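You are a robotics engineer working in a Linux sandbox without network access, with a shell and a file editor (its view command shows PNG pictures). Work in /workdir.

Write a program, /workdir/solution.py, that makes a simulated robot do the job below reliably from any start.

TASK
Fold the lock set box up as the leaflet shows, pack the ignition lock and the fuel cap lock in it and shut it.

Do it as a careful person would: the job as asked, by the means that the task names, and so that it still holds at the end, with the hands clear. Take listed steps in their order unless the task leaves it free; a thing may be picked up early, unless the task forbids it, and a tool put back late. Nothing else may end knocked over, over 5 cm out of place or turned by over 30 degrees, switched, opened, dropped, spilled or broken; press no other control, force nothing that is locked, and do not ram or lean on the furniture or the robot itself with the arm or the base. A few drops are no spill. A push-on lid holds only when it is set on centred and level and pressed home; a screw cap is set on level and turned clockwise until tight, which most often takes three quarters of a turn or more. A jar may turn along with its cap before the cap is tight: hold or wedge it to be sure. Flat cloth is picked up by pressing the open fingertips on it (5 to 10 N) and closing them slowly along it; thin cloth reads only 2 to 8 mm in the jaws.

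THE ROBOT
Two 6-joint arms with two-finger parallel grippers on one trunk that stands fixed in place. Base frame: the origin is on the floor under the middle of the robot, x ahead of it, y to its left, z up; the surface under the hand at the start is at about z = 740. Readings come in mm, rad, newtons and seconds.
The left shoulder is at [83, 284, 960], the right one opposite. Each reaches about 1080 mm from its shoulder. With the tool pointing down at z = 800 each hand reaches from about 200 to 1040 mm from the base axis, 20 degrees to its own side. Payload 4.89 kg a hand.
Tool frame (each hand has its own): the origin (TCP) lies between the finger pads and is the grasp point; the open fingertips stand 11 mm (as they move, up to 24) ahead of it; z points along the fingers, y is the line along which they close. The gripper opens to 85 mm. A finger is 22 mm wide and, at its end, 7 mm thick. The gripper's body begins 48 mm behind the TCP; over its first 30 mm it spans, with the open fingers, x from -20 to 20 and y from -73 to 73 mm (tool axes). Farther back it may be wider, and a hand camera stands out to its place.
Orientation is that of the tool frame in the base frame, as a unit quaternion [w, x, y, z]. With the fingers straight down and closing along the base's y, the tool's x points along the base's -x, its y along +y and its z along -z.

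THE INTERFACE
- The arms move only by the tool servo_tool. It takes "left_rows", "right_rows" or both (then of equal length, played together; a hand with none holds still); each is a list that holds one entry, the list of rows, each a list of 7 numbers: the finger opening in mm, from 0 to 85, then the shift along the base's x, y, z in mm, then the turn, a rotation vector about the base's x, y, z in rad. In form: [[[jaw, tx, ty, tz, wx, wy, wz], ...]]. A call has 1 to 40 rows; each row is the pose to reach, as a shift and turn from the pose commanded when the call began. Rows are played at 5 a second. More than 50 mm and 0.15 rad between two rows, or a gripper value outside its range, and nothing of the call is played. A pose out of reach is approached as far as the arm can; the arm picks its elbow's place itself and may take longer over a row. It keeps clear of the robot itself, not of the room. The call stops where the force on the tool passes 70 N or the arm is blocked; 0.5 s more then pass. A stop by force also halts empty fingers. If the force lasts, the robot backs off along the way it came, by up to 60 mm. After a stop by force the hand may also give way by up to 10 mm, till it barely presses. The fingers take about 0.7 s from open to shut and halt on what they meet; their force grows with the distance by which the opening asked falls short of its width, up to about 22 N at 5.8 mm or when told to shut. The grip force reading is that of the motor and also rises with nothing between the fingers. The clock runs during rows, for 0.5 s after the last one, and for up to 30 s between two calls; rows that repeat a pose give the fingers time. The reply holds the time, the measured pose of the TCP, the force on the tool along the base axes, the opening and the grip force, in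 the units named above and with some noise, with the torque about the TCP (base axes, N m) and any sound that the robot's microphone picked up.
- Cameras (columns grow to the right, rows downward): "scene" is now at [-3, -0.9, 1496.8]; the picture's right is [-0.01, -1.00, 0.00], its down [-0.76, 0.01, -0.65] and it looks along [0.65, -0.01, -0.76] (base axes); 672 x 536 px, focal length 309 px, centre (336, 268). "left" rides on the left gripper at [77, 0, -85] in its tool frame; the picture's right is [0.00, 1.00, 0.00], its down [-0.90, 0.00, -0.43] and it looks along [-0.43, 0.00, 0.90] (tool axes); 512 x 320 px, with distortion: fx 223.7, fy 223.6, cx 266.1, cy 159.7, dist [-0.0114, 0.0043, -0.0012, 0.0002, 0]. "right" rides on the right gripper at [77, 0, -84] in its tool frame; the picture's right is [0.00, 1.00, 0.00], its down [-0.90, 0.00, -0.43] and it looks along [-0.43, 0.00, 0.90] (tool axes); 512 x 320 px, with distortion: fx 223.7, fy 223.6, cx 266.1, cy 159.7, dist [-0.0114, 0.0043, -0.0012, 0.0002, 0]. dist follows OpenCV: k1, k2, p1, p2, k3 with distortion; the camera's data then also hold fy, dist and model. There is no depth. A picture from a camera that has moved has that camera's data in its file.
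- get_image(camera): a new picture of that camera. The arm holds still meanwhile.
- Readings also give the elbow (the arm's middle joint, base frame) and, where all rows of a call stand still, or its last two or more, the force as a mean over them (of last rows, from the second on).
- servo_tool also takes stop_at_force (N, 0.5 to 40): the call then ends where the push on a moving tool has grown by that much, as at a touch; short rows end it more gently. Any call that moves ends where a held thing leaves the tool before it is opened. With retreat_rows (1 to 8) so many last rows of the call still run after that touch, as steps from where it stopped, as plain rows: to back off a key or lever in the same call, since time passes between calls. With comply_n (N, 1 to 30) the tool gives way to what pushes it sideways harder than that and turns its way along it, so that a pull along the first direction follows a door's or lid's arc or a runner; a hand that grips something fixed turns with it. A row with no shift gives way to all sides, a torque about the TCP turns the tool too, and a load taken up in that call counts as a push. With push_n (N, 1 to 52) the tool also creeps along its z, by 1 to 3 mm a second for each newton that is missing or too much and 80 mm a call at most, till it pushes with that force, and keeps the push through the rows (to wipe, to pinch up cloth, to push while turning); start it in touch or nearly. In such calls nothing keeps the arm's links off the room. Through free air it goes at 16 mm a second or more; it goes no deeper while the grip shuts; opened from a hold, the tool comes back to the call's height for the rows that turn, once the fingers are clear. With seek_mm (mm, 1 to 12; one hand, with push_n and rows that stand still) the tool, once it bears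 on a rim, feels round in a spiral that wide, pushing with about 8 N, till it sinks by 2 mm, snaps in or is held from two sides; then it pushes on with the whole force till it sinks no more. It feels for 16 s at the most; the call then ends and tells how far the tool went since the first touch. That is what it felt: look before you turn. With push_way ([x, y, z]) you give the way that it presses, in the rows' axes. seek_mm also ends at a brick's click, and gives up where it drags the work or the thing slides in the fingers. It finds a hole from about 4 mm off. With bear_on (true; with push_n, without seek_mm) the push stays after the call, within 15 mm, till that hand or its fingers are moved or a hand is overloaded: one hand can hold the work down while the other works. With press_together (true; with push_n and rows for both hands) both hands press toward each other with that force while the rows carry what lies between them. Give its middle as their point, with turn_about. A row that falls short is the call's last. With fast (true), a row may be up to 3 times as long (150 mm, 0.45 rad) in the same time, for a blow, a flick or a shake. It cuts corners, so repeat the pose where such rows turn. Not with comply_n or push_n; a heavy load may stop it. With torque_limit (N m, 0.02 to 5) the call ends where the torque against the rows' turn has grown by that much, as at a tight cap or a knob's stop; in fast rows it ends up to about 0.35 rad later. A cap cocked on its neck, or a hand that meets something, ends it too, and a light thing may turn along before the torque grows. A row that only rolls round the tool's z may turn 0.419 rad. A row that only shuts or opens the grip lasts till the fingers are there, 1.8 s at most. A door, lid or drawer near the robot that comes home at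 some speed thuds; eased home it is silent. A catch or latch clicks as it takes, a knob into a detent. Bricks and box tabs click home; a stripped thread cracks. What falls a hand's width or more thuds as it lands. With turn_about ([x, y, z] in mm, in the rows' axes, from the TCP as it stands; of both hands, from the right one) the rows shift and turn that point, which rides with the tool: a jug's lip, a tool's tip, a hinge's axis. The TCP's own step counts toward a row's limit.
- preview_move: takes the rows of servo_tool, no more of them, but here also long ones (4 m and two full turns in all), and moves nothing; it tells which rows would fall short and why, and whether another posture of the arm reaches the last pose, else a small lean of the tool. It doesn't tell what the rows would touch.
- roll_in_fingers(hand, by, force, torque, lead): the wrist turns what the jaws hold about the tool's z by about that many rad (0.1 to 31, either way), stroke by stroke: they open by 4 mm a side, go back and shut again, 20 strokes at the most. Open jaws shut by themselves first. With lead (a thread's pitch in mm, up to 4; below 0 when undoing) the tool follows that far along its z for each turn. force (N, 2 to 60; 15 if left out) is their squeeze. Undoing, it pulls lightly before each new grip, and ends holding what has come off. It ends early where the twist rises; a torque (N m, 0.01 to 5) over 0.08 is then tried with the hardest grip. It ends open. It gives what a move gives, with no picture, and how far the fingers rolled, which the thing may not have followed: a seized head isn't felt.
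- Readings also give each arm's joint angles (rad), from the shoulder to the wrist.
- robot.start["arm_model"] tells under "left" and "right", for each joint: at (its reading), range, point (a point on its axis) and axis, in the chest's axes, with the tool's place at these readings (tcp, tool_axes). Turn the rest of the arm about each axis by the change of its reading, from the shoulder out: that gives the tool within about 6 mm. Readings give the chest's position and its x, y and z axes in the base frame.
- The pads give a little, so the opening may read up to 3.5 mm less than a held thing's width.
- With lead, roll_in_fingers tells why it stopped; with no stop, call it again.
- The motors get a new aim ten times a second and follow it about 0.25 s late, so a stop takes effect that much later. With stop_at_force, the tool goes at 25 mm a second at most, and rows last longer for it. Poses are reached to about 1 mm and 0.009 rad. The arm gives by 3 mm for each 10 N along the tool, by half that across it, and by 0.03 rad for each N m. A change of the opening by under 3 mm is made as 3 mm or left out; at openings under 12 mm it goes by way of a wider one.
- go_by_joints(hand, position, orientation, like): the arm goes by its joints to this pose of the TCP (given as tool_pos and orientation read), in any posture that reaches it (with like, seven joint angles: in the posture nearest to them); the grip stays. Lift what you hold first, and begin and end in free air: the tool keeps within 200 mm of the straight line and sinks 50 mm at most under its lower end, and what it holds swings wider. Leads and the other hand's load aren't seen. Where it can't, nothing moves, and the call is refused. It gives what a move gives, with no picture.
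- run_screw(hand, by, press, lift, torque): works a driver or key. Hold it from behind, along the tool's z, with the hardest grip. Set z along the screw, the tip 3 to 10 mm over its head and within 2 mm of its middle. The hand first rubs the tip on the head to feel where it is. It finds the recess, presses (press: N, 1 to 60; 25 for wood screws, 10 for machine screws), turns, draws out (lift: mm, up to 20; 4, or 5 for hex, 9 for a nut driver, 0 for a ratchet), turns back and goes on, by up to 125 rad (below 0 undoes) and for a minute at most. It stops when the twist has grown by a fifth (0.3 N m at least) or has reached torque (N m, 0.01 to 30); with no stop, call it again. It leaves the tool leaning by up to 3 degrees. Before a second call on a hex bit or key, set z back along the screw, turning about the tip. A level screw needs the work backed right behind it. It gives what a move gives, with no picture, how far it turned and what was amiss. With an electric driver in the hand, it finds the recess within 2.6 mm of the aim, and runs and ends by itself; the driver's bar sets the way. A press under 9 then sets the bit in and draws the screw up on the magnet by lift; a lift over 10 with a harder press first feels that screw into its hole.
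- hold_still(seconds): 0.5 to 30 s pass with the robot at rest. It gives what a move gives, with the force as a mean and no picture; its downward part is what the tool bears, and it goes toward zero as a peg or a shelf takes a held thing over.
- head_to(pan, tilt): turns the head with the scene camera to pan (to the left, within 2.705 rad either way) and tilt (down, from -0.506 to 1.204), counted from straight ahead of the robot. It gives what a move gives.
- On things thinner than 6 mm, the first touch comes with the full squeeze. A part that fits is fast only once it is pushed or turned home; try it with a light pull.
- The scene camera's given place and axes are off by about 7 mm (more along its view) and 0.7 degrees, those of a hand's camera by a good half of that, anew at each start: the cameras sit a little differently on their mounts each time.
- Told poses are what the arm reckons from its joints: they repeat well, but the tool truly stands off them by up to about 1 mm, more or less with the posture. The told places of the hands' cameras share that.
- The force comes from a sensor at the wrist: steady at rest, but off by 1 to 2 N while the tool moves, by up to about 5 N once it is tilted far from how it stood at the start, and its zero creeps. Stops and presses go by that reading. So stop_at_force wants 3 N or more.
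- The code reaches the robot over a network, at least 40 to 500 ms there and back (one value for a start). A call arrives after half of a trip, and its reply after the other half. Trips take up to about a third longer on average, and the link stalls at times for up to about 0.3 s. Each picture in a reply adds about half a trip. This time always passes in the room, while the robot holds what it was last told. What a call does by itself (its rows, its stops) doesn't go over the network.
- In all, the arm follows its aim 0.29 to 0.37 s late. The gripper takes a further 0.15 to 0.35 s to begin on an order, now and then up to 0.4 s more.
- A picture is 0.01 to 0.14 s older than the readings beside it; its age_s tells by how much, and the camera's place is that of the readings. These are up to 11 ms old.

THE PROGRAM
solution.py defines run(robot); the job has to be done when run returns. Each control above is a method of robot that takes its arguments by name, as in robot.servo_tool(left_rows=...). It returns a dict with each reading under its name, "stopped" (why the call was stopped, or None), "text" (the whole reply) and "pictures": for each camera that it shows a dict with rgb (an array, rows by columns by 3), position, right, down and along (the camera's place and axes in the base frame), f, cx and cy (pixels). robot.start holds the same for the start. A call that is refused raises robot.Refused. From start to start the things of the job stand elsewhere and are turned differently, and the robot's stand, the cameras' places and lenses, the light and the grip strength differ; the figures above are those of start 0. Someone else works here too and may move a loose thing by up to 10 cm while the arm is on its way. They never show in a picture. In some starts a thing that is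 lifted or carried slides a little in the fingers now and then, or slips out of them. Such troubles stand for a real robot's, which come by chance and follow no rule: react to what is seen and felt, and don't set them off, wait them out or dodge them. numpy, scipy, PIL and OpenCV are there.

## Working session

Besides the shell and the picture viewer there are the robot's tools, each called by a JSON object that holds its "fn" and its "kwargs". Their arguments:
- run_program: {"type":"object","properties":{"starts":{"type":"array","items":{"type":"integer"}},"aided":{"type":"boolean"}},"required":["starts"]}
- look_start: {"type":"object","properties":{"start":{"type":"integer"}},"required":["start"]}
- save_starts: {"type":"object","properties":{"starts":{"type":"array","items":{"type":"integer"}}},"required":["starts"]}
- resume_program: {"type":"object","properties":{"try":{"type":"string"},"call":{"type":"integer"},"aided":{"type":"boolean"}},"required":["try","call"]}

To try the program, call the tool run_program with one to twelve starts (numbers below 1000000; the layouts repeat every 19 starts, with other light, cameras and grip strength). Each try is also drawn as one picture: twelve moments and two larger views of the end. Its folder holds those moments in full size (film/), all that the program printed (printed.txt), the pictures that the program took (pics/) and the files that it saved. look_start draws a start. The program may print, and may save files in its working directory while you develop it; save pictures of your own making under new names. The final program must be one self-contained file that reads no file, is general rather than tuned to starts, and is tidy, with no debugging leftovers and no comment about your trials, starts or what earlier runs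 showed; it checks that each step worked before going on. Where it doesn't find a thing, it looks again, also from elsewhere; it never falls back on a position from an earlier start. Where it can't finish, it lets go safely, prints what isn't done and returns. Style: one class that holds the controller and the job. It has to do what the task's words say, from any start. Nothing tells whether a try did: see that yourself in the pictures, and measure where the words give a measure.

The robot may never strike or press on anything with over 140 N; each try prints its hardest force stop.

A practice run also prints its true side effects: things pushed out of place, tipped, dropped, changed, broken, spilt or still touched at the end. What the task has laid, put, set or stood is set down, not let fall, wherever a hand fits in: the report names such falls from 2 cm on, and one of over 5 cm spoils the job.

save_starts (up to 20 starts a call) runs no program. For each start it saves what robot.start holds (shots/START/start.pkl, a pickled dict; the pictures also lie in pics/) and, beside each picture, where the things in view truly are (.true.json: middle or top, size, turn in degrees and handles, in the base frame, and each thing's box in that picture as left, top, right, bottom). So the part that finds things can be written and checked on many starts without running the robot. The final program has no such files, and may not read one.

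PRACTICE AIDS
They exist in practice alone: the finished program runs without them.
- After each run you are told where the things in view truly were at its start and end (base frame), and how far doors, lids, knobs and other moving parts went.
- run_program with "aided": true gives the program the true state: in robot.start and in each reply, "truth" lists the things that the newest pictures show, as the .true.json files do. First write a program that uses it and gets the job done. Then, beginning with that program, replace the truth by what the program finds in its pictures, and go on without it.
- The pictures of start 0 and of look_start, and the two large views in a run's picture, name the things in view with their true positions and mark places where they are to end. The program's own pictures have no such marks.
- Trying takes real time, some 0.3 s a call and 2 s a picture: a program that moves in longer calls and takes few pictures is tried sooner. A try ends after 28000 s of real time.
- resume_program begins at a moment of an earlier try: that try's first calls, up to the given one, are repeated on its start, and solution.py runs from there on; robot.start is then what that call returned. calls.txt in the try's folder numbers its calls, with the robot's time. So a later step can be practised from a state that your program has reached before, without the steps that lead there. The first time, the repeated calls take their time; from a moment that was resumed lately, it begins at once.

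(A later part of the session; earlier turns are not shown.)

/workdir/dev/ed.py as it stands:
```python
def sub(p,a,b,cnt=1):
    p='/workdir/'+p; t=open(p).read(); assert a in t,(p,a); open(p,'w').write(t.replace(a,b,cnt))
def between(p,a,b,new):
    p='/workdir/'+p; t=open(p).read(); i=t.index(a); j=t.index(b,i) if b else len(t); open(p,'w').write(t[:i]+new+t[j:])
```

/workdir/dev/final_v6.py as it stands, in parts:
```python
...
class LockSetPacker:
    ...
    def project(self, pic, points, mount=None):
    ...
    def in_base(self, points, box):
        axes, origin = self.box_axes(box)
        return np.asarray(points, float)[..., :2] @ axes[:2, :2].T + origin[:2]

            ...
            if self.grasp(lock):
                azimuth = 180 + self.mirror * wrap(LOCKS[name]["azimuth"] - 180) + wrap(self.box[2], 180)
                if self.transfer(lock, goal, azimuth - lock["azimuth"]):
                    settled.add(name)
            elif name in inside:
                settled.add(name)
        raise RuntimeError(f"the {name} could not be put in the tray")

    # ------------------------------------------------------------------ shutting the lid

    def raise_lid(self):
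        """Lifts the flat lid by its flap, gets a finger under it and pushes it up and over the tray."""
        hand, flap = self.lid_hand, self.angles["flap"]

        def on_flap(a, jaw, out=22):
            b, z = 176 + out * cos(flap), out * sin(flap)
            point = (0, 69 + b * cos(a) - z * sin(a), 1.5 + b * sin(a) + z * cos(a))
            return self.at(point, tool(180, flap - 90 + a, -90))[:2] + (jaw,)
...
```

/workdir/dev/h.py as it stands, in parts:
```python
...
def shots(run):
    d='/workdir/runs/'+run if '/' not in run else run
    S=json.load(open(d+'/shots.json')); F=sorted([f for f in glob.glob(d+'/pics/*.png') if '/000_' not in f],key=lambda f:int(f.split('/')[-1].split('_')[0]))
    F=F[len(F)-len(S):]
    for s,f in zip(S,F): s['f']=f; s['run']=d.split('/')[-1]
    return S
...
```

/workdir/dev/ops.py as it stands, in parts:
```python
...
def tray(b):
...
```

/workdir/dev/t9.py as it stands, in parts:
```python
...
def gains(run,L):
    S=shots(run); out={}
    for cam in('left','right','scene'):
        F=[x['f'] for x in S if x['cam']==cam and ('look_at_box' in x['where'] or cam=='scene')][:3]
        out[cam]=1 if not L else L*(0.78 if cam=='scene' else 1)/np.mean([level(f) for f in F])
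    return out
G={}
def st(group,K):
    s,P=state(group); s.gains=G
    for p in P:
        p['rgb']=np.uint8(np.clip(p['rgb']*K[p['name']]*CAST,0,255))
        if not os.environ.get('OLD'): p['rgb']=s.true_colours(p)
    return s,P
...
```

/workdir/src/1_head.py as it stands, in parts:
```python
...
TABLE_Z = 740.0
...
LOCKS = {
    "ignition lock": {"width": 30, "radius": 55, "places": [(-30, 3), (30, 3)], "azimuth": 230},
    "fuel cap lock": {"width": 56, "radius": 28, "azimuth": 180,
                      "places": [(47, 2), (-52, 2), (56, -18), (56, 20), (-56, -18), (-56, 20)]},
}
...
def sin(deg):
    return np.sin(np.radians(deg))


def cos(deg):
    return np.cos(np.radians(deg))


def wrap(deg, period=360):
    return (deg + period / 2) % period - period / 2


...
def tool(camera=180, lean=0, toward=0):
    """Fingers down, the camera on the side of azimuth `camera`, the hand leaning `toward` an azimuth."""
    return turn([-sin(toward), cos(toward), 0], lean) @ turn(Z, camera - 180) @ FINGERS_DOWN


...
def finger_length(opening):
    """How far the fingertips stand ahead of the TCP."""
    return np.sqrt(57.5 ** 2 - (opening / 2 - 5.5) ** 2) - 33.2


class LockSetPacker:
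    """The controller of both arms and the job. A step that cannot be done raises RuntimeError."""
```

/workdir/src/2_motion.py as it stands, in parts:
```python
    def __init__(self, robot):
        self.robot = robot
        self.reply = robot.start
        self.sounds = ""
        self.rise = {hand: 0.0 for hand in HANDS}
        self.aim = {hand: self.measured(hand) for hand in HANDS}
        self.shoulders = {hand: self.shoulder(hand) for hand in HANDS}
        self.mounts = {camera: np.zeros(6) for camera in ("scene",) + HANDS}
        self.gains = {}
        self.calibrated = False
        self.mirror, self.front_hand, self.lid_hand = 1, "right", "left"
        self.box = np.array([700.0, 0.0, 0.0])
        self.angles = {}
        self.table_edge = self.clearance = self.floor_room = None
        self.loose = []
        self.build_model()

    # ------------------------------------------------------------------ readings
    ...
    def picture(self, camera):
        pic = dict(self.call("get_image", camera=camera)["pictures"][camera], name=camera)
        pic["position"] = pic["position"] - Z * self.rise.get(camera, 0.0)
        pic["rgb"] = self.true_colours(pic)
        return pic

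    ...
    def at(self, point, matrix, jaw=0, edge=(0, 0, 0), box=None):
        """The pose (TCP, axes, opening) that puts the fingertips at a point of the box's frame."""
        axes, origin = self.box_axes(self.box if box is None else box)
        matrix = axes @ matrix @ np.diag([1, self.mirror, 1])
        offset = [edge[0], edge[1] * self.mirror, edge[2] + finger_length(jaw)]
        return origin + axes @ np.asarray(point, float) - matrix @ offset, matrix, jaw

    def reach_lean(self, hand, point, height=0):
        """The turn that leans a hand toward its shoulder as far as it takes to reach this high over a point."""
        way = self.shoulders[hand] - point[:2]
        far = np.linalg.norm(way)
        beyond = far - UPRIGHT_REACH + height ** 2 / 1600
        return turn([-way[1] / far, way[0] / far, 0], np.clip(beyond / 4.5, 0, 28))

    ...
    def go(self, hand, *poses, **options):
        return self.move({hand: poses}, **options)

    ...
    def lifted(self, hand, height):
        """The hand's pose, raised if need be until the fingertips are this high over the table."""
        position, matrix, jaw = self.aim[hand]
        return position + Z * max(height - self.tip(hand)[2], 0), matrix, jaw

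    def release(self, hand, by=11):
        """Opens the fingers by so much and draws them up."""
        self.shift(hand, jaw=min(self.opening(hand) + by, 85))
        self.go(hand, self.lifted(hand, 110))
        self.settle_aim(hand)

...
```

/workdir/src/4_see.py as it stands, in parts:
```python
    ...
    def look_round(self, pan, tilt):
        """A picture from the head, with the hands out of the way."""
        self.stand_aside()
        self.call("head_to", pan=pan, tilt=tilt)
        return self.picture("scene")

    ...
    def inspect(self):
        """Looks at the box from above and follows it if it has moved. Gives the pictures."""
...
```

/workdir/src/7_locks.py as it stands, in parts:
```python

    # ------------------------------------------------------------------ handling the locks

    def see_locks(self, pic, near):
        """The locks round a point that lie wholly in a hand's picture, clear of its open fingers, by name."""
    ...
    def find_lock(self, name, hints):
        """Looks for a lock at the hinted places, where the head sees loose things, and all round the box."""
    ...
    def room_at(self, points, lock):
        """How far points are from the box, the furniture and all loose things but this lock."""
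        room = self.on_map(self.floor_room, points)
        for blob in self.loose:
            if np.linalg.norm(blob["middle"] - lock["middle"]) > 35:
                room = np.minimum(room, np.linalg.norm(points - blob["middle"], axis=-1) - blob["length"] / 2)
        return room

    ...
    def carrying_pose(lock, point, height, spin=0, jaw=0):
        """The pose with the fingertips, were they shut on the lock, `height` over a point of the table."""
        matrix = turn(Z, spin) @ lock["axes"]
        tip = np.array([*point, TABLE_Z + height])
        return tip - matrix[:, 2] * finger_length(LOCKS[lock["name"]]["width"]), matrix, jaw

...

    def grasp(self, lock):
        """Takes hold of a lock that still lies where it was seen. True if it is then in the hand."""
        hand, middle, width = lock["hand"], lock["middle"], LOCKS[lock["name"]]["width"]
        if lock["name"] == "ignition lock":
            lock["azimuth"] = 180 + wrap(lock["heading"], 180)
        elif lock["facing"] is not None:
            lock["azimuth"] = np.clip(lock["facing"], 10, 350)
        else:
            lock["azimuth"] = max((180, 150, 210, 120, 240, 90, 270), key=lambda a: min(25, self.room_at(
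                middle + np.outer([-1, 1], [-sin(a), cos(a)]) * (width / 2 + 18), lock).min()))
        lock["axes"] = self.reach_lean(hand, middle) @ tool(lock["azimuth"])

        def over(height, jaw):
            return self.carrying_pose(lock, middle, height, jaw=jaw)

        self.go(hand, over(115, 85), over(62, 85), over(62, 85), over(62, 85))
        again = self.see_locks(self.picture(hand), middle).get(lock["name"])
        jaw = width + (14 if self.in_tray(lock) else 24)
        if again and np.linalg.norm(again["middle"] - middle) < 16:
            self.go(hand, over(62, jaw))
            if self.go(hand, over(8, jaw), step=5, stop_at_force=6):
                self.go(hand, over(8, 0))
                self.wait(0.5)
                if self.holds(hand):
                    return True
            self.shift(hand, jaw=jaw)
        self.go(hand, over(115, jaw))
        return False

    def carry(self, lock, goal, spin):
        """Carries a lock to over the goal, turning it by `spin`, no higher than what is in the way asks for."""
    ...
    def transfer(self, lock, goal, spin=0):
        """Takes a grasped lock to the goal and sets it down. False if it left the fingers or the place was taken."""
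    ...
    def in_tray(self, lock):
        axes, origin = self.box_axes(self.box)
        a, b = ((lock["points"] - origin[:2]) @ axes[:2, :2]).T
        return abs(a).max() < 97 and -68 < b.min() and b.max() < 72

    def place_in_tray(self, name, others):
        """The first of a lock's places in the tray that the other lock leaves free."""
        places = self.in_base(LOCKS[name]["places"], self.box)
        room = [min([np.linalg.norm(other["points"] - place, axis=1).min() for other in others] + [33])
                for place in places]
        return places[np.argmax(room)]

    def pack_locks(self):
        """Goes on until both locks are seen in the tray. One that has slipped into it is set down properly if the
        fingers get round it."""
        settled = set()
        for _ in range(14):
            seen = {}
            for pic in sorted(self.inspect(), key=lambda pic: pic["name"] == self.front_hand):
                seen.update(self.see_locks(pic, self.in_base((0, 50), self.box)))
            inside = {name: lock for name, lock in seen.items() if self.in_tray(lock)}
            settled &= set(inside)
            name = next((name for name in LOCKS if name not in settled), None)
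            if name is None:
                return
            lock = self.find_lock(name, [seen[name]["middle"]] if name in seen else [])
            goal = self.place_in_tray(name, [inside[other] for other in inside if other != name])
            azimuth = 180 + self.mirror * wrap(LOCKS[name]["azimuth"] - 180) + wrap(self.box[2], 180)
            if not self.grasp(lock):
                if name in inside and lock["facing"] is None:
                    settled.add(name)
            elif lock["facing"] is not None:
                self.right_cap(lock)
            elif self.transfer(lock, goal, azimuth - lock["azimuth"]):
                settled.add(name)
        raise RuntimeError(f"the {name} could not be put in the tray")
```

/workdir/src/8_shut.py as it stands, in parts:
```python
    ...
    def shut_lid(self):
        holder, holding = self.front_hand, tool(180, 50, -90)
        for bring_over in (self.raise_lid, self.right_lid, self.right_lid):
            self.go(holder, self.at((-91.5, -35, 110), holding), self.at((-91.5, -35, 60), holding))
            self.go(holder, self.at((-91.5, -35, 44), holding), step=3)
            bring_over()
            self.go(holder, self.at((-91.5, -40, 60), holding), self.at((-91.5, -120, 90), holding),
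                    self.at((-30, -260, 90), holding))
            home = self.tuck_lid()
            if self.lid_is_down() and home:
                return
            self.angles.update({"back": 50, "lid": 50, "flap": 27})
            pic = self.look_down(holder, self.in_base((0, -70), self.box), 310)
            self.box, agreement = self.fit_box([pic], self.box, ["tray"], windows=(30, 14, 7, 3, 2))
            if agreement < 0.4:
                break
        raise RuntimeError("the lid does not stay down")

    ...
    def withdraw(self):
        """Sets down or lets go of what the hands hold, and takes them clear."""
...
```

View /workdir/v/a.png

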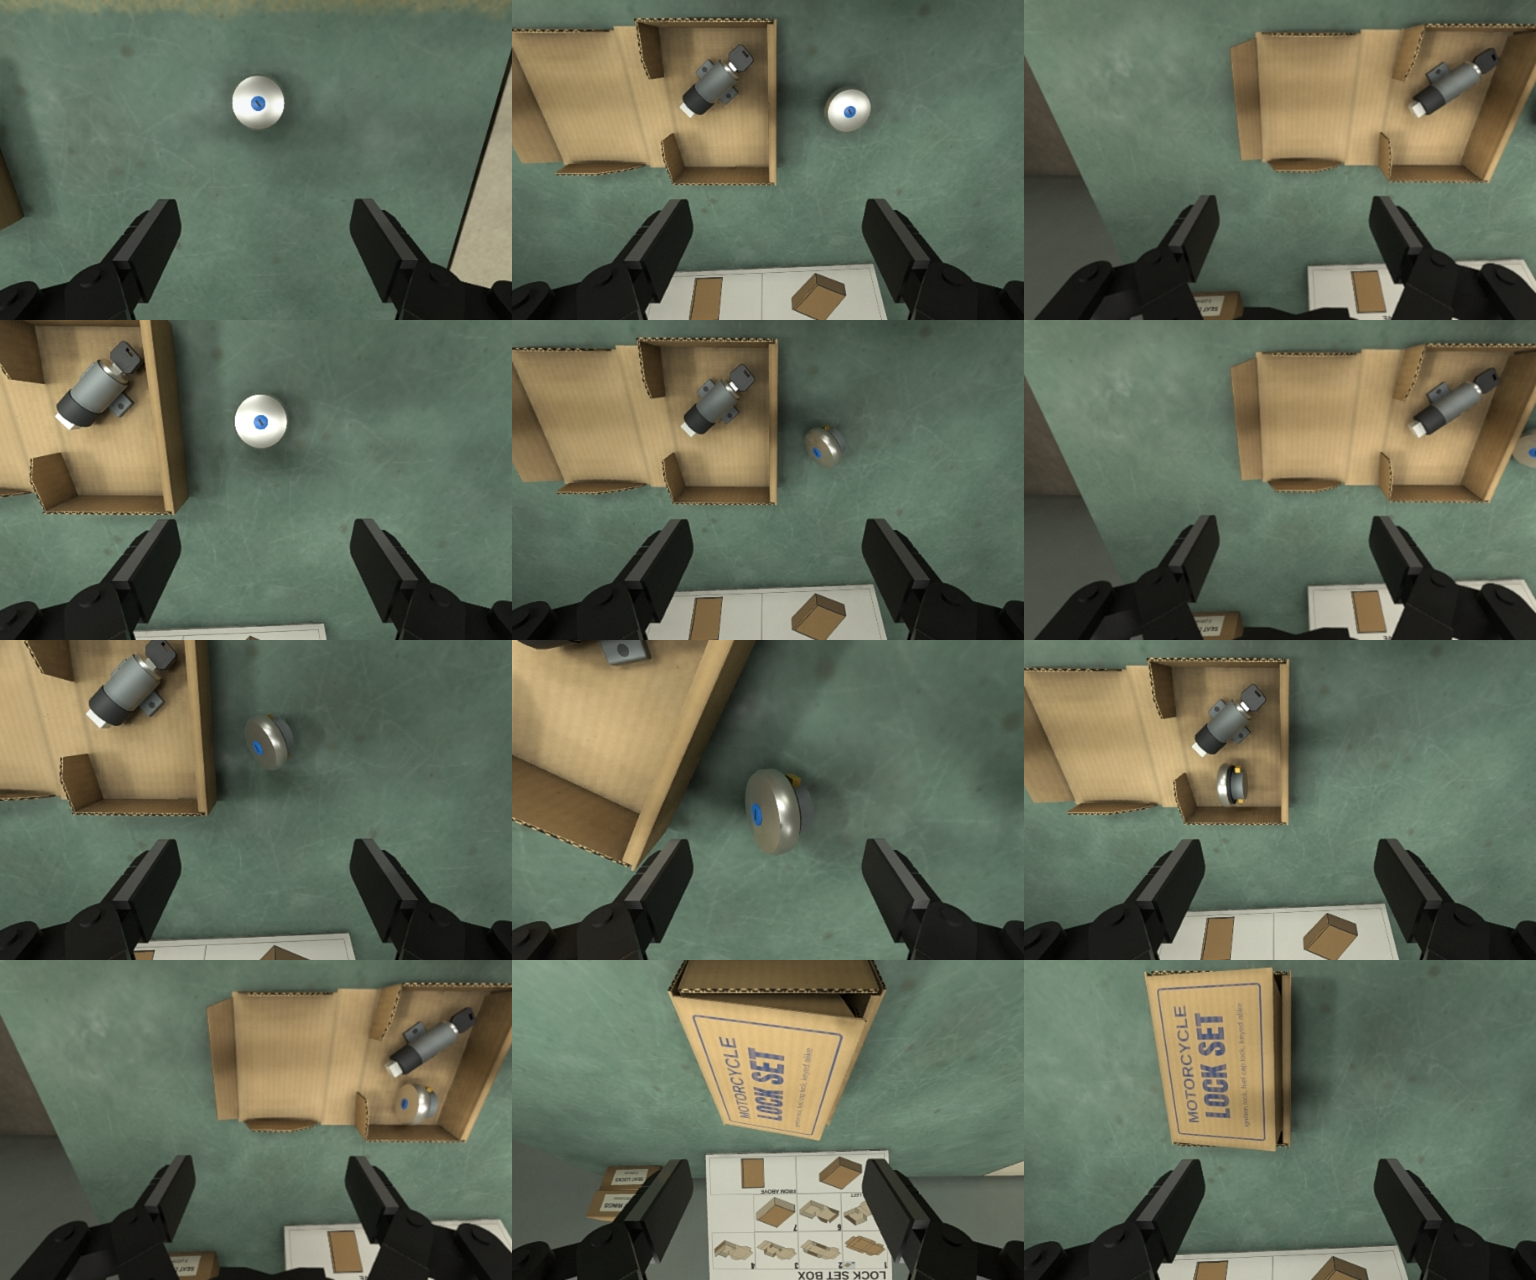

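```bash
cd /workdir && cp src/7_locks.py dev/7_locks_lean.py && diff <(cat src/[0-9]*.py) dev/final_v6.py; cat dev/ed.py; cat dev/t10.py | head -40
```

```text
1007,1008c1007
<         keyholes = self.blobs(clear & (top @ [-1.0, 0.0, 1.0] > 0.12 * top.sum(-1) + 15), grid, 25)
<         for keyhole in keyholes:
---
>         for keyhole in self.blobs(clear & (top @ [-1.0, 0.0, 1.0] > 0.12 * top.sum(-1) + 15), grid, 70):
1016c1015
<                 found[name] = dict(blob, name=name, facing=self.facing(blob, keyholes) if "cap" in name else None)
---
>                 found[name] = dict(blob, name=name)
1019,1028d1017
<     @staticmethod
<     def facing(cap, keyholes):
<         """The azimuth toward which the top of a cap on its side is turned. None if the cap lies flat."""
<         if cap["breadth"] > 47:
<             return None
<         across = cap["heading"] + 90
<         side = sum((keyhole["middle"] - cap["middle"]) @ [cos(across), sin(across)] for keyhole in keyholes
<                    if np.linalg.norm(keyhole["middle"] - cap["middle"]) < 35)
<         return (across + 180 * (side < 0)) % 360
< 
1076c1065
<         if lock["name"] == "ignition lock":
---
>         if lock["name"] == "ignition lock" or lock["breadth"] < 46:
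1078,1079d1066
<         elif lock["facing"] is not None:
<             lock["azimuth"] = np.clip(lock["facing"], 10, 350)
1139,1140c1126,1130
<     def free_spot(self, lock, room):
<         """The spot nearest to a lock where there is room for it and for the hand."""
---
>     def park(self, blob, room):
>         """Moves a lock to the nearest free spot that is out of the blank's way."""
>         lock = self.examine(blob["middle"], LOCKS)
>         if lock is None or np.linalg.norm(lock["middle"] - blob["middle"]) > 40:
>             return
1145,1162c1135,1137
<         return MAP.reshape(-1, 2)[np.argmax(20 * spare - np.linalg.norm(MAP - lock["middle"], axis=-1))]
< 
<     def park(self, blob, room):
<         """Moves a lock out of the blank's way."""
<         lock = self.examine(blob["middle"], LOCKS)
<         if lock and np.linalg.norm(lock["middle"] - blob["middle"]) < 40 and self.grasp(lock):
<             self.transfer(lock, self.free_spot(lock, room))
< 
<     def right_cap(self, lock):
<         """Tilts a cap that was gripped lying on its side back onto its base, for on edge it would prop the lid up."""
<         hand, spot = lock["hand"], self.free_spot(lock, self.floor_room - 25)
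<         outward = 90 if hand == "left" else 270
<         if self.carry(lock, spot, 360 - outward - lock["azimuth"]):
<             lock["axes"] = tool(360 - outward, 55, outward)
<             self.go(hand, self.carrying_pose(lock, spot, 40), holding=True)
<         if self.holds(hand):
<             self.lower(hand)
<         self.release(hand, 20)
---
>         spot = MAP.reshape(-1, 2)[np.argmax(20 * spare - np.linalg.norm(MAP - lock["middle"], axis=-1))]
>         if self.grasp(lock):
>             self.transfer(lock, spot)
1191,1193c1166,1168
<             azimuth = 180 + self.mirror * wrap(LOCKS[name]["azimuth"] - 180) + wrap(self.box[2], 180)
<             if not self.grasp(lock):
<                 if name in inside and lock["facing"] is None:
---
>             if self.grasp(lock):
>                 azimuth = 180 + self.mirror * wrap(LOCKS[name]["azimuth"] - 180) + wrap(self.box[2], 180)
>                 if self.transfer(lock, goal, azimuth - lock["azimuth"]):
1195,1197c1170
<             elif lock["facing"] is not None:
<                 self.right_cap(lock)
<             elif self.transfer(lock, goal, azimuth - lock["azimuth"]):
---
>             elif name in inside:
def sub(p,a,b,cnt=1):
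    p='/workdir/'+p; t=open(p).read(); assert a in t,(p,a); open(p,'w').write(t.replace(a,b,cnt))
def between(p,a,b,new):
    p='/workdir/'+p; t=open(p).read(); i=t.index(a); j=t.index(b,i) if b else len(t); open(p,'w').write(t[:i]+new+t[j:])
exec(open('/workdir/dev/t9.py').read().split("if __name__")[0])
old={}; exec(open('/workdir/dev/final_v4.py').read(),old); Old=old['LockSetPacker']
cnt=0;dif=0; lids=[]
for run in sum([sorted(glob.glob('/workdir/runs/'+a)) for a in sys.argv[1:]],[]):
    if not os.path.exists(run+'/shots.json'): continue
    try: S=shots(run); K=gains(run,0)
    except Exception as e: continue
    G.clear()
    for sh in S:
        w=' '.join(sh['where'])
        try:
            if sh['cam'] not in G: st([sh],K)
        except Exception as e: break
        if sh['edge'] is None or sh['cam']=='scene' or not any(k in w for k in('lid_is_down','examine','grasp','pack_locks')): continue
        s,(p,)=st([sh],K); o=Old.__new__(Old); o.__dict__=dict(s.__dict__); q=spic(sh); s.angles=dict(s.angles)
        if 'lid_is_down' in w:
            r=[]
            for x,pp in((s,p),(o,q)):
                x.look_from=lambda a,pp=pp:[pp]; x.stand_aside=lambda *a:0; x.front_hand=x.lid_hand='left'; r.append(bool(x.lid_is_down()))
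            lids.append(tuple(r))
            if r[0]!=r[1] or not r[0]: print(run[-14:],sh['n'],'lid new/old',r,{k:sh['ang'].get(k) for k in('B','Lid')})
            continue
        if 'look_at_box' in w: c=s.in_base((0,50),s.box)
        else:
            cc=[(np.linalg.norm(s.project(p,np.array(t['centre']))-[266,110]),k) for k,t in sh['locks'].items()]
            if not cc: continue
            c=np.array(sh['locks'][min(cc)[1]]['centre'][:2])
        a,b=s.see_locks(p,c),o.see_locks(q,c); cnt+=1
        d=lambda f:{k[:3]:(round(np.linalg.norm(v['middle']-sh['locks'][k]['centre'][:2])) if k in sh['locks'] else None,round(v['length'])) for k,v in f.items()}
        if set(a)!=set(b) or any(np.linalg.norm(a[k]['middle']-b[k]['middle'])>3 for k in a): dif+=1; print(run[-14:],sh['n'],sh['where'][-2:],'new',d(a),'old',d(b),flush=True)
print(cnt,dif,len(lids),sum(x[0] for x in lids))
```

```bash
cd /workdir && python3 - <<'E'
import sys; sys.path.insert(0,'dev')
from ed import *
t=open('dev/final_v6.py').read()
i=t.index("\n    # ------------------------------------------------------------------ handling the locks"); j=t.index("\n    # ------------------------------------------------------------------ shutting the lid")
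open('src/7_locks.py','w').write(t[i:j])
E
diff <(cat src/[0-9]*.py) dev/final_v6.py && echo same; cat dev/t9.py | head -30
python3 - <<'E'
import sys; sys.path.insert(0,'/workdir/dev')
from ed import *
between('src/7_locks.py',"        # A ring round the cap's blue","    def examine",'''        faceless = None
        for keyhole in self.blobs(clear & (top @ [-1.0, 0.0, 1.0] > 0.12 * top.sum(-1) + 15), grid, 40):
            away = np.linalg.norm(grid - keyhole["middle"], axis=-1)
            faceless = (grid - keyhole["middle"])[~mask & (abs(away - 18) < 3)]
            # The cap's blue keyhole shows where it is, and a ring round that parts it from whatever it touches.
            mask = (mask | (away < 24)) & (abs(away - 35) > 1.5)
        labels = ndimage.label(mask | ~clear)[0]
        blobs = self.blobs((labels > 0) & ~np.isin(labels, labels[~clear]), grid, 1000)
        found = {}
        for blob in sorted(blobs, key=lambda blob: -np.linalg.norm(blob["middle"] - near)):
            if 45 < blob["length"] < 130:
                name = "ignition lock" if blob["length"] > 74 else "fuel cap lock"
                found[name] = dict(blob, name=name, faceless=faceless)
        return found

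''')
E
cat > dev/t14.py <<'E'
exec(open('/workdir/dev/t9.py').read().split("if __name__")[0])
old={}; exec(open('/workdir/dev/final_v6.py').read(),old); Old=old['LockSetPacker']
C='fuel cap lock'; st0=[]
for run in sum([sorted(glob.glob('/workdir/runs/'+a)) for a in sys.argv[1:]],[]):
    if not os.path.exists(run+'/shots.json'): continue
    try: S=shots(run); K=gains(run,0)
    except Exception as e: continue
    G.clear(); seenk=set()
    for sh in S:
        w=' '.join(sh['where'])
        try:
            if sh['cam'] not in G: st([sh],K)
        except Exception as e: break
        if sh['edge'] is None or sh['cam']=='scene' or not any(k in w for k in('examine','grasp','pack_locks')): continue
        t=sh['locks'].get(C)
        s,(p,)=st([sh],K); o=Old.__new__(Old); o.__dict__=dict(s.__dict__)
        kind='insp' if 'look_at_box' in w else 'grasp' if 'grasp' in w else 'exam'
        if kind=='insp': c=s.in_base((0,50),s.box)
        else:
            cc=[(np.linalg.norm(s.project(p,np.array(t2['centre']))-[266,110]),k) for k,t2 in sh['locks'].items()]
            if not cc: continue
            c=np.array(sh['locks'][min(cc)[1]]['centre'][:2])
        key=(kind,sh['cam'],tuple(np.round(c/5)),t and tuple(np.round(np.array(t['centre'])/3)))
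        if key in seenk: continue
        seenk.add(key)
        a,b=s.see_locks(p,c),o.see_locks(p,c)
        d=lambda f:{k[:3]:(round(np.linalg.norm(v['middle']-sh['locks'][k]['centre'][:2])) if k in sh['locks'] else None,round(v['length']),round(v['breadth'])) for k,v in f.items()}
        f=a.get(C,{}).get('faceless'); n=None if f is None else len(f)
        aimed=t and np.linalg.norm(c-t['centre'][:2])<1
        if t and t['tilt'] in(0,) and C in a and kind=='exam' and aimed: st0.append((n if n is not None else -1,a[C]['breadth']))
        if set(a)!=set(b) or any(np.linalg.norm(a[k]['middle']-b[k]['middle'])>3 for k in a) or (t and t['tilt']>5 and (aimed or kind=='insp')) or (n and kind=='exam' and aimed):
            print(run[-14:],sh['n'],kind,'tilt',t and t['tilt'],'bare',n,None if not n else round(np.degrees(np.arctan2(*f.sum(0)[::-1]))),'new',d(a),'old',d(b),flush=True)
st0=np.array(st0); print(len(st0),np.sort(st0[:,0])[[0,1,-3,-2,-1]],np.sort(st0[:,1])[[0,1,2,-1]])
E
cd dev && time python3 t14.py '062*'
```

```text
same
exec(open('/workdir/dev/h.py').read())
# all vision under changed exposure: t9.py LEVEL RUN...
def level(f):
    im=np.float32(Image.open(f).convert('RGB'))[:200]; r,g,b=np.moveaxis(im,-1,0); m=(g>r+4)&(g>b)&(g>40); return np.median(g[m])
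def gains(run,L):
    S=shots(run); out={}
    for cam in('left','right','scene'):
        F=[x['f'] for x in S if x['cam']==cam and ('look_at_box' in x['where'] or cam=='scene')][:3]
        out[cam]=1 if not L else L*(0.78 if cam=='scene' else 1)/np.mean([level(f) for f in F])
    return out
G={}
def st(group,K):
    s,P=state(group); s.gains=G
    for p in P:
        p['rgb']=np.uint8(np.clip(p['rgb']*K[p['name']]*CAST,0,255))
        if not os.environ.get('OLD'): p['rgb']=s.true_colours(p)
    return s,P
CAST=np.array(eval(os.environ.get('CAST','1,1,1')))
if __name__=='__main__':
  L=float(sys.argv[1])
  for run in sum([sorted(glob.glob('/workdir/runs/'+a)) for a in sys.argv[2:]],[]):
    K=gains(run,L); S=shots(run); G.clear(); [st([x],K) for x in S[:3]]; o=run.split('/')[-1][:15].ljust(16)
    C=[x for x in S if 'calibrate' in x['where']][-6:]; s,P=st(C,K); ref={x['cam']:np.array(x['mount']) for x in S}
    pose,ag=s.fit_box(P,s.box,list(s.panels),calibrate=True); mounts=dict(s.mounts)
    o+=f" cal {ag:.2f} {abs(err(s,pose,C[0]['true'])).max():.1f} insp"
    A=[];E=[];FL=[]
    for g in groups(run):
        if len(g)!=2 or g[0]['true'] is None or 'locate_box' in g[0]['where']: continue
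        s,P=st(g,K); s.mounts.update(left=mounts['left'],right=mounts['right'])
        pose,ag=s.fit_box(P,s.box,s.flat_panels(),windows=(10,5,3,2)); A.append(ag); E.append(abs(err(s,pose,g[0]['true'])).max())
62_start177160 275 insp tilt 61 bare None None new {'ign': (1, 103, 47)} old {'ign': (1, 103, 47)}
62_start177160 276 insp tilt 61 bare None None new {'ign': (7, 107, 47)} old {'ign': (7, 107, 47)}
62_start177160 302 exam tilt 61 bare 220 -102 new {'fue': (11, 55, 50)} old {'fue': (3, 51, 39)}
62_start177160 304 grasp tilt 61 bare 45 -95 new {'fue': (4, 57, 55)} old {'fue': (3, 57, 49)}
62_start177160 442 insp tilt 61 bare None None new {'ign': (0, 103, 47)} old {'ign': (0, 103, 47)}
62_start177160 443 insp tilt 61 bare 291 -133 new {'ign': (8, 107, 46), 'fue': (2, 64, 49)} old {'ign': (8, 107, 46)}
62_start177160 449 exam tilt 61 bare 339 -98 new {'fue': (14, 63, 50), 'ign': (5, 98, 47)} old {'ign': (5, 98, 47)}
62_start177160 462 insp tilt 60 bare 173 -48 new {'ign': (14, 76, 48), 'fue': (16, 64, 48)} old {'ign': (14, 76, 48), 'fue': (26, 46, 42)}
62_start177160 463 insp tilt 60 bare 92 -72 new {'ign': (20, 79, 43), 'fue': (8, 64, 49)} old {'ign': (20, 79, 43), 'fue': (9, 64, 48)}
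62_start177160 469 exam tilt 60 bare 145 -39 new {'ign': (16, 77, 47), 'fue': (12, 64, 51)} old {'ign': (16, 77, 47), 'fue': (12, 64, 47)}
62_start177160 471 grasp tilt 60 bare 187 3 new {'fue': (16, 63, 53)} old {'fue': (27, 55, 39)}
62_start177160 497 insp tilt 60 bare 333 -153 new {'fue': (14, 55, 46), 'ign': (1, 103, 47)} old {'ign': (1, 103, 47)}
62_start177160 498 insp tilt 60 bare 233 -131 new {'fue': (7, 55, 50), 'ign': (8, 106, 47)} old {'fue': (12, 50, 45), 'ign': (8, 106, 47)}
62_start177160 510 exam tilt 60 bare 390 -142 new {'fue': (10, 55, 46)} old {}
62_start177160 516 exam tilt 60 bare 319 -152 new {'fue': (10, 55, 46), 'ign': (3, 103, 47)} old {'ign': (3, 103, 47)}
62_start177160 555 exam tilt 60 bare None None new {} old {}
62_start177160 768 insp tilt 60 bare 322 -157 new {'fue': (15, 55, 46), 'ign': (11, 84, 37)} old {'ign': (11, 84, 37)}
62_start177160 769 insp tilt 60 bare 211 -131 new {'fue': (6, 55, 50), 'ign': (19, 81, 48)} old {'fue': (12, 50, 45), 'ign': (19, 81, 48)}
62_start177160 781 exam tilt 60 bare 311 -151 new {'fue': (9, 55, 46), 'ign': (8, 99, 40)} old {'ign': (8, 99, 40)}
62_start414048 497 insp tilt 90 bare None None new {'ign': (6, 107, 48)} old {'ign': (6, 107, 48)}
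62_start414048 498 insp tilt 90 bare None None new {'ign': (2, 103, 48)} old {'ign': (2, 103, 48)}
62_start414048 524 exam tilt 90 bare None None new {'fue': (2, 47, 36)} old {'fue': (2, 47, 36)}
62_start414048 526 grasp tilt 90 bare None None new {'fue': (19, 50, 48)} old {'fue': (19, 50, 48)}
62_start414048 1386 insp tilt 180 bare None None new {} old {}
62_start414048 1387 insp tilt 180 bare None None new {} old {}
62_start414048 1414 exam tilt 180 bare None None new {'fue': (2, 55, 52)} old {'fue': (2, 55, 52)}
62_start414048 1416 grasp tilt 180 bare None None new {'fue': (2, 55, 52)} old {'fue': (2, 55, 52)}
62_start643427 287 insp tilt 61 bare None None new {'ign': (3, 108, 47)} old {'ign': (3, 108, 47)}
62_start643427 288 insp tilt 61 bare None None new {'ign': (5, 106, 48)} old {'ign': (5, 106, 48)}
62_start643427 294 exam tilt 61 bare 234 -163 new {'fue': (10, 55, 54), 'ign': (1, 106, 47)} old {'fue': (6, 55, 39), 'ign': (1, 106, 47)}
62_start643427 314 exam tilt 61 bare 286 -169 new {'ign': (4, 96, 48), 'fue': (9, 55, 49)} old {'ign': (4, 96, 48), 'fue': (3, 50, 38)}
62_start643427 316 grasp tilt 61 bare 190 -172 new {'fue': (2, 55, 55)} old {'fue': (5, 56, 40)}
12 [0. 0. 0. 0. 0.] [51.96 52.31 52.69 54.74]
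real	0m28.421s
user	0m27.898s
sys	0m0.281s
```

```bash
cd /workdir/dev && ls -d ../runs/*/shots.json | cut -d/ -f3 | cut -d_ -f1 | uniq -c | tr '\n' ' '; nproc; (python3 t14.py '049*' > /tmp/a1 & python3 t14.py '050*' > /tmp/a2 & python3 t14.py '051*' > /tmp/a3 & python3 t14.py '05[2-9]*' > /tmp/a4 & wait); cat /tmp/a[1-4] | cut -c1-220
```

```text
      2 029       1 030       1 031       4 032       6 033       1 034       6 035       9 036       1 037       1 038       1 039       1 040       1 041       1 042       1 043       1 044       1 045       1 046       1 047       1 048      10 049       3 052       5 053       1 055       1 057       3 062 2
16 [0. 0. 0. 0. 0.] [53.36 53.75 53.77 54.98]
10 [0. 0. 0. 0. 0.] [53.13 53.35 53.47 55.32]Traceback (most recent call last):
  File "/workdir/dev/t14.py", line 33, in <module>
    st0=np.array(st0); print(len(st0),np.sort(st0[:,0])[[0,1,-3,-2,-1]],np.sort(st0[:,1])[[0,1,2,-1]])
                                              ~~~^^^^^
IndexError: too many indices for array: array is 1-dimensional, but 2 were indexed
Traceback (most recent call last):
  File "/workdir/dev/t14.py", line 33, in <module>
    st0=np.array(st0); print(len(st0),np.sort(st0[:,0])[[0,1,-3,-2,-1]],np.sort(st0[:,1])[[0,1,2,-1]])
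                                              ~~~^^^^^
IndexError: too many indices for array: array is 1-dimensional, but 2 were indexed
```

```bash
cd /workdir/dev && (python3 t14.py '03*' > /tmp/a1 & python3 t14.py '04[0-8]*' '029*' > /tmp/a2 & wait); cat /tmp/a[1-2] | cut -c1-220
```

```text
36 [0. 0. 0. 0. 0.] [53.07 53.64 53.74 55.35]Traceback (most recent call last):
  File "/workdir/dev/t14.py", line 33, in <module>
    st0=np.array(st0); print(len(st0),np.sort(st0[:,0])[[0,1,-3,-2,-1]],np.sort(st0[:,1])[[0,1,2,-1]])
                                      ~~~~~~~~~~~~~~~~~^^^^^^^^^^^^^^^^
IndexError: index -3 is out of bounds for axis 0 with size 2
```

```bash
cd /workdir && python3 - <<'E'
import sys; sys.path.insert(0,'/workdir/dev')
from ed import *
between('src/7_locks.py',"        faceless = None","    def examine",'''        bare = []
        for keyhole in self.blobs(clear & (top @ [-1.0, 0.0, 1.0] > 0.12 * top.sum(-1) + 15), grid, 40):
            away = np.linalg.norm(grid - keyhole["middle"], axis=-1)
            bare = (grid - keyhole["middle"])[~mask & (abs(away - 18) < 3)]
            # The cap lies round its blue keyhole, and a ring round that parts it from whatever it touches.
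            mask = (mask | (away < 24)) & (abs(away - 35) > 1.5)
        labels = ndimage.label(mask | ~clear)[0]
        blobs = self.blobs((labels > 0) & ~np.isin(labels, labels[~clear]), grid, 1000)
        found = {}
        for blob in sorted(blobs, key=lambda blob: -np.linalg.norm(blob["middle"] - near)):
            if 74 < blob["length"] < 130:
                found["ignition lock"] = dict(blob, name="ignition lock", facing=None)
            elif 42 < blob["length"] <= 74:
                found["fuel cap lock"] = dict(blob, name="fuel cap lock", facing=self.facing(blob, bare))
        return found

    @staticmethod
    def facing(cap, bare):
        """The azimuth that a cap on edge faces, or None if it lies flat. `bare` holds the ways from its
        keyhole to the points round it where none of the cap shows."""
        if len(bare) > 60:
            return np.degrees(np.arctan2(*bare.sum(0)[::-1]))
        return cap["heading"] + 90 if cap["breadth"] < 46 else None

''')
sub('src/7_locks.py','''        if lock["name"] == "ignition lock" or lock["breadth"] < 46:''','''        if lock["name"] == "ignition lock":''')
sub('src/7_locks.py','''    def grasp(self, lock):''','''    def push_flat(self, lock):
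        """Pushes over a cap that has come to stand on edge, where it would prop the lid up. False if there is no
        call for that, or every way has been tried."""
        if lock["facing"] is None or not self.swerves:
            return False
        hand, way = lock["hand"], lock["facing"] + self.swerves.pop(0)
        lock["axes"] = self.reach_lean(hand, lock["middle"]) @ tool(180 + wrap(way, 180))
        points = lock["middle"] + np.outer([36, 36, 36, 4, -10, -24], [cos(way), sin(way)])
        first = 50 if self.room_at(points[0], lock) < 25 else 41
        poses = [self.carrying_pose(lock, point, height, jaw=14)
                 for point, height in zip(points, np.array([115, 70, first, first, 39, 37]) + self.tip_gain)]
        self.go(hand, *poses[:2])
        self.go(hand, *poses[2:], step=5, stop_at_force=6)
        self.go(hand, self.lifted(hand, 110))
        return True

    def grasp(self, lock):''')
sub('src/7_locks.py','''        if self.grasp(lock):
            self.transfer(lock, spot)''','''        if not self.push_flat(lock) and self.grasp(lock):
            self.transfer(lock, spot)''')
sub('src/7_locks.py','''            goal = self.place_in_tray(''','''            if self.push_flat(lock):
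                continue
            goal = self.place_in_tray(''')
sub('src/7_locks.py','for _ in range(14):','for _ in range(20):')
sub('src/1_head.py','''        self.loose = []
''','''        self.loose = []
        self.swerves = [0, 0, 180, 0, 90, 270]
''') if 'self.loose = []\n' in open('src/1_head.py').read() else sub('src/2_motion.py','''        self.loose = []
''','''        self.loose = []
        self.swerves = [0, 0, 180, 0, 90, 270]
''')
E
python3 -c "
import numpy as np
f=lambda o:np.sqrt(57.5**2-(o/2-5.5)**2)-33.2
print(f(0),f(14),f(30),f(56),f(70),f(85))"; sed -n '/def pack_locks/,$p' src/7_locks.py
```

```text
24.036352085016738 24.280431452799654 23.5097875150313 19.715026221291808 16.155850717012264 10.814202253363625
    def pack_locks(self):
        """Goes on until both locks are seen in the tray. One that has slipped into it is set down properly if the
        fingers get round it."""
        settled = set()
        for _ in range(20):
            seen = {}
            for pic in sorted(self.inspect(), key=lambda pic: pic["name"] == self.front_hand):
                seen.update(self.see_locks(pic, self.in_base((0, 50), self.box)))
            inside = {name: lock for name, lock in seen.items() if self.in_tray(lock)}
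            settled &= set(inside)
            name = next((name for name in LOCKS if name not in settled), None)
            if name is None:
                return
            lock = self.find_lock(name, [seen[name]["middle"]] if name in seen else [])
            if self.push_flat(lock):
                continue
            goal = self.place_in_tray(name, [inside[other] for other in inside if other != name])
            if self.grasp(lock):
                azimuth = 180 + self.mirror * wrap(LOCKS[name]["azimuth"] - 180) + wrap(self.box[2], 180)
                if self.transfer(lock, goal, azimuth - lock["azimuth"]):
                    settled.add(name)
            elif name in inside:
                settled.add(name)
        raise RuntimeError(f"the {name} could not be put in the tray")
```

```bash
cd /workdir && python3 - <<'E'
import sys; sys.path.insert(0,'/workdir/dev')
from ed import *
between('src/7_locks.py','''        lock["axes"] = self.reach_lean(hand, lock["middle"]) @ tool(180 + wrap(way''','''        self.go(hand, *poses[:2])''','''        matrix = self.reach_lean(hand, lock["middle"]) @ tool(180 + wrap(way, 180))
        points = lock["middle"] + np.outer([36, 36, 36, 4, -10, -24], [cos(way), sin(way)])
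        first = 50 if self.room_at(points[0], lock) < 25 else 41
        poses = [(np.array([*point, TABLE_Z + height]) - matrix[:, 2] * finger_length(14), matrix, 14)
                 for point, height in zip(points, (115, 70, first, first, 39, 37))]
''')
E
cat > dev/t15.py <<'E'
exec(open('/workdir/dev/t9.py').read().split("if __name__")[0])
C='fuel cap lock'; R=[]
F=LockSetPacker.facing
def fac(cap,bare): cap['nb']=len(bare); fac.last=(len(bare),round(cap['breadth'])); return F(cap,bare)
LockSetPacker.facing=staticmethod(fac)
for run in sum([sorted(glob.glob('/workdir/runs/'+a)) for a in sys.argv[1:]],[]):
    if not os.path.exists(run+'/shots.json'): continue
    try: S=shots(run); K=gains(run,0)
    except Exception as e: continue
    G.clear(); seenk=set()
    for sh in S:
        w=' '.join(sh['where'])
        try:
            if sh['cam'] not in G: st([sh],K)
        except Exception as e: break
        t=sh['locks'].get(C)
        if not t or sh['edge'] is None or sh['cam']=='scene' or not('pack_locks' in w and 'look_at_box' in w): continue
        s,(p,)=st([sh],K); a=s.see_locks(p,s.in_base((0,50),s.box))
        if C in a and s.in_tray(a[C]):
            front=(sh['cam']=='right')==(sh['mirror']>0)
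            R.append((t['tilt'],front,a[C]['facing'] is not None,*fac.last))
import collections
for k,v in sorted(collections.Counter(r[:3] for r in R).items()): print(k,v,'bare',sorted(r[3] for r in R if r[:3]==k)[-5:],'breadth',sorted(r[4] for r in R if r[:3]==k)[:5])
E
cd dev; (python3 t15.py '03*' > /tmp/a1 & python3 t15.py '04*' '05*' '062*' > /tmp/a2 & wait); cat /tmp/a[12]
```

```text
(0, False, False) 14 bare [0, 0, 0, 0, 2] breadth [50, 51, 51, 51, 51]
(0, True, False) 13 bare [0, 0, 0, 0, 0] breadth [51, 52, 52, 52, 52]
(0, True, True) 1 bare [61] breadth [48]
(0, False, False) 29 bare [0, 0, 0, 0, 0] breadth [51, 51, 51, 51, 51]
(0, True, False) 29 bare [0, 0, 0, 0, 0] breadth [51, 51, 52, 52, 52]
(60, False, True) 7 bare [195, 211, 233, 249, 252] breadth [49, 49, 49, 50, 50]
(60, True, True) 7 bare [322, 323, 328, 333, 345] breadth [45, 46, 46, 46, 46]
(61, False, True) 1 bare [291] breadth [49]
(180, False, False) 1 bare [0] breadth [56]
(180, True, False) 1 bare [0] breadth [52]
```

```bash
cd /workdir && python3 - <<'E'
import sys; sys.path.insert(0,'/workdir/dev')
from ed import *
sub('src/7_locks.py','len(bare) > 60','len(bare) > 90')
sub('src/7_locks.py','''            name = next((name for name in LOCKS if name not in settled), None)
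''','''            name = next((name for name in LOCKS if name not in settled or inside[name]["facing"] is not None), None)
''')
sub('src/7_locks.py','''                continue
            goal =''','''                continue
            if name in settled:
                return
            goal =''')
sub('src/7_locks.py','Goes on until both locks are seen in the tray. One that has slipped into it is set down properly if the\n        fingers get round it.','Goes on until both locks are seen lying flat in the tray. One that has slipped into it is set down\n        properly if the fingers get round it.')
sub('src/8_shut.py','''            self.go(holder, self.at((-91.5, -35, 110), holding), self.at((-91.5, -35, 60), holding))
''','''            self.go(holder, self.at((-91.5, -35, 110), holding), self.at((-91.5, -35, 100), holding))
            if not self.go(holder, self.at((-91.5, -35, 53), holding), step=5, stop_at_force=8):
                break
''')
E
cat > dev/exp_tip.py <<'E'

def lockinfo(s,name):
    t=s.truth.get(name); return t and (np.round(t['centre']).astype(int).tolist(),'tilt',t['tilt'])
def knock(s,name,rng,mode):
    """takes a lock and lets it fall askew"""
    for _ in range(4):
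        s.look_round(0,0.85) ; s.inspect()
        lock=s.find_lock(name,[np.array(s.truth[name]['centre'][:2])] if name in s.truth else [])
        if s.grasp(lock): break
    else: return False
    hand=lock['hand']; out=90 if hand=='left' else 270; front=hand==s.front_hand; az=180+rng.uniform(-50,50)
    if mode=='tray': ab=(rng.uniform(35,55),rng.uniform(-25,25)); h=85
    elif mode=='wall': ab=(rng.uniform(20,60),-67+rng.uniform(-24,24)) if rng.random()<.7 else (92+rng.uniform(-22,10),rng.uniform(-30,30))
    else: ab=(rng.uniform(-40,100),rng.uniform(-250,-125) if front else rng.uniform(350,400)); h=50
    goal=s.in_base(ab,s.box)
    if not s.carry(lock,goal,az-lock['azimuth']): s.go(hand,s.lifted(hand,110)); return True
    if mode=='wall':
        s.go(hand,s.lifted(hand,74),holding=True); s.release(hand,14); return True
    s.go(hand,s.lifted(hand,100),holding=True); d=out+rng.uniform(-30,30)
    if 'cap' in name:
        az=(d+180)%360; lock['axes']=tool(az); s.go(hand,s.carrying_pose(lock,goal,100),holding=True)
        lock['axes']=tool(az,rng.uniform(52,62),d)
    else: lock['axes']=tool(180+d-out,rng.uniform(45,55),d); h=max(h,70); az=180
    s.go(hand,s.carrying_pose(lock,goal,100),holding=True); s.go(hand,s.carrying_pose(lock,goal,h),holding=True,stop_at_force=8)
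    s.release(hand,25); s.go(hand,(s.lifted(hand,130)[0],tool(az),85)); return True
def run(robot):
    s=Dev(robot); rng=np.random.default_rng(int(abs(robot.start['left_tool_pos'][0])*10+robot.start['pictures']['scene']['rgb'].sum()%1000))
    out=open('trials.txt','w')
    def note(*a): print(*a,file=out); out.flush(); log('#####',*a)
    try:
        for f in(s.lay_out_blank,s.fold_sides,s.fold_ears,s.fold_front,s.fold_lid_flaps,s.pack_locks): f()
        for k,(name,mode) in enumerate(PLAN):
            try:
                ok=knock(s,name,rng,mode); s.look_round(0,0.85); s.inspect(); before=lockinfo(s,name); n=s.n; s.swerves=[0,0,180,0,90,270]
                try: s.pack_locks(); res='ok'
                except RuntimeError as e: res=str(e)
                note(k,name[:3],mode,ok,'call',n,'+',s.n-n,before,'pushes',6-len(s.swerves),'->',res,[lockinfo(s,x) for x in LOCKS],s.box.round())
            except RuntimeError as e: note(k,'ERR',e); s.withdraw(); break
        s.shut_lid(); note('shut')
    except Exception: note(traceback.format_exc()[-400:])
    s.withdraw(); s.picture('scene')
C,I="fuel cap lock","ignition lock"
PLAN=[(C,'table'),(C,'wall'),(C,'tray'),(C,'wall'),(C,'table'),(C,'tray'),(C,'wall'),(I,'wall'),(I,'wall')]
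E
./mk dev/exp_tip.py
```

```text
1464 solution.py
```

```bash
cd /workdir && sed -i 's/self.at((-91.5, -35, 53), holding)/self.at((-91.5, -35, 59), holding)/' src/8_shut.py && ./mk dev/exp_tip.py
```

```text
1464 solution.py
```

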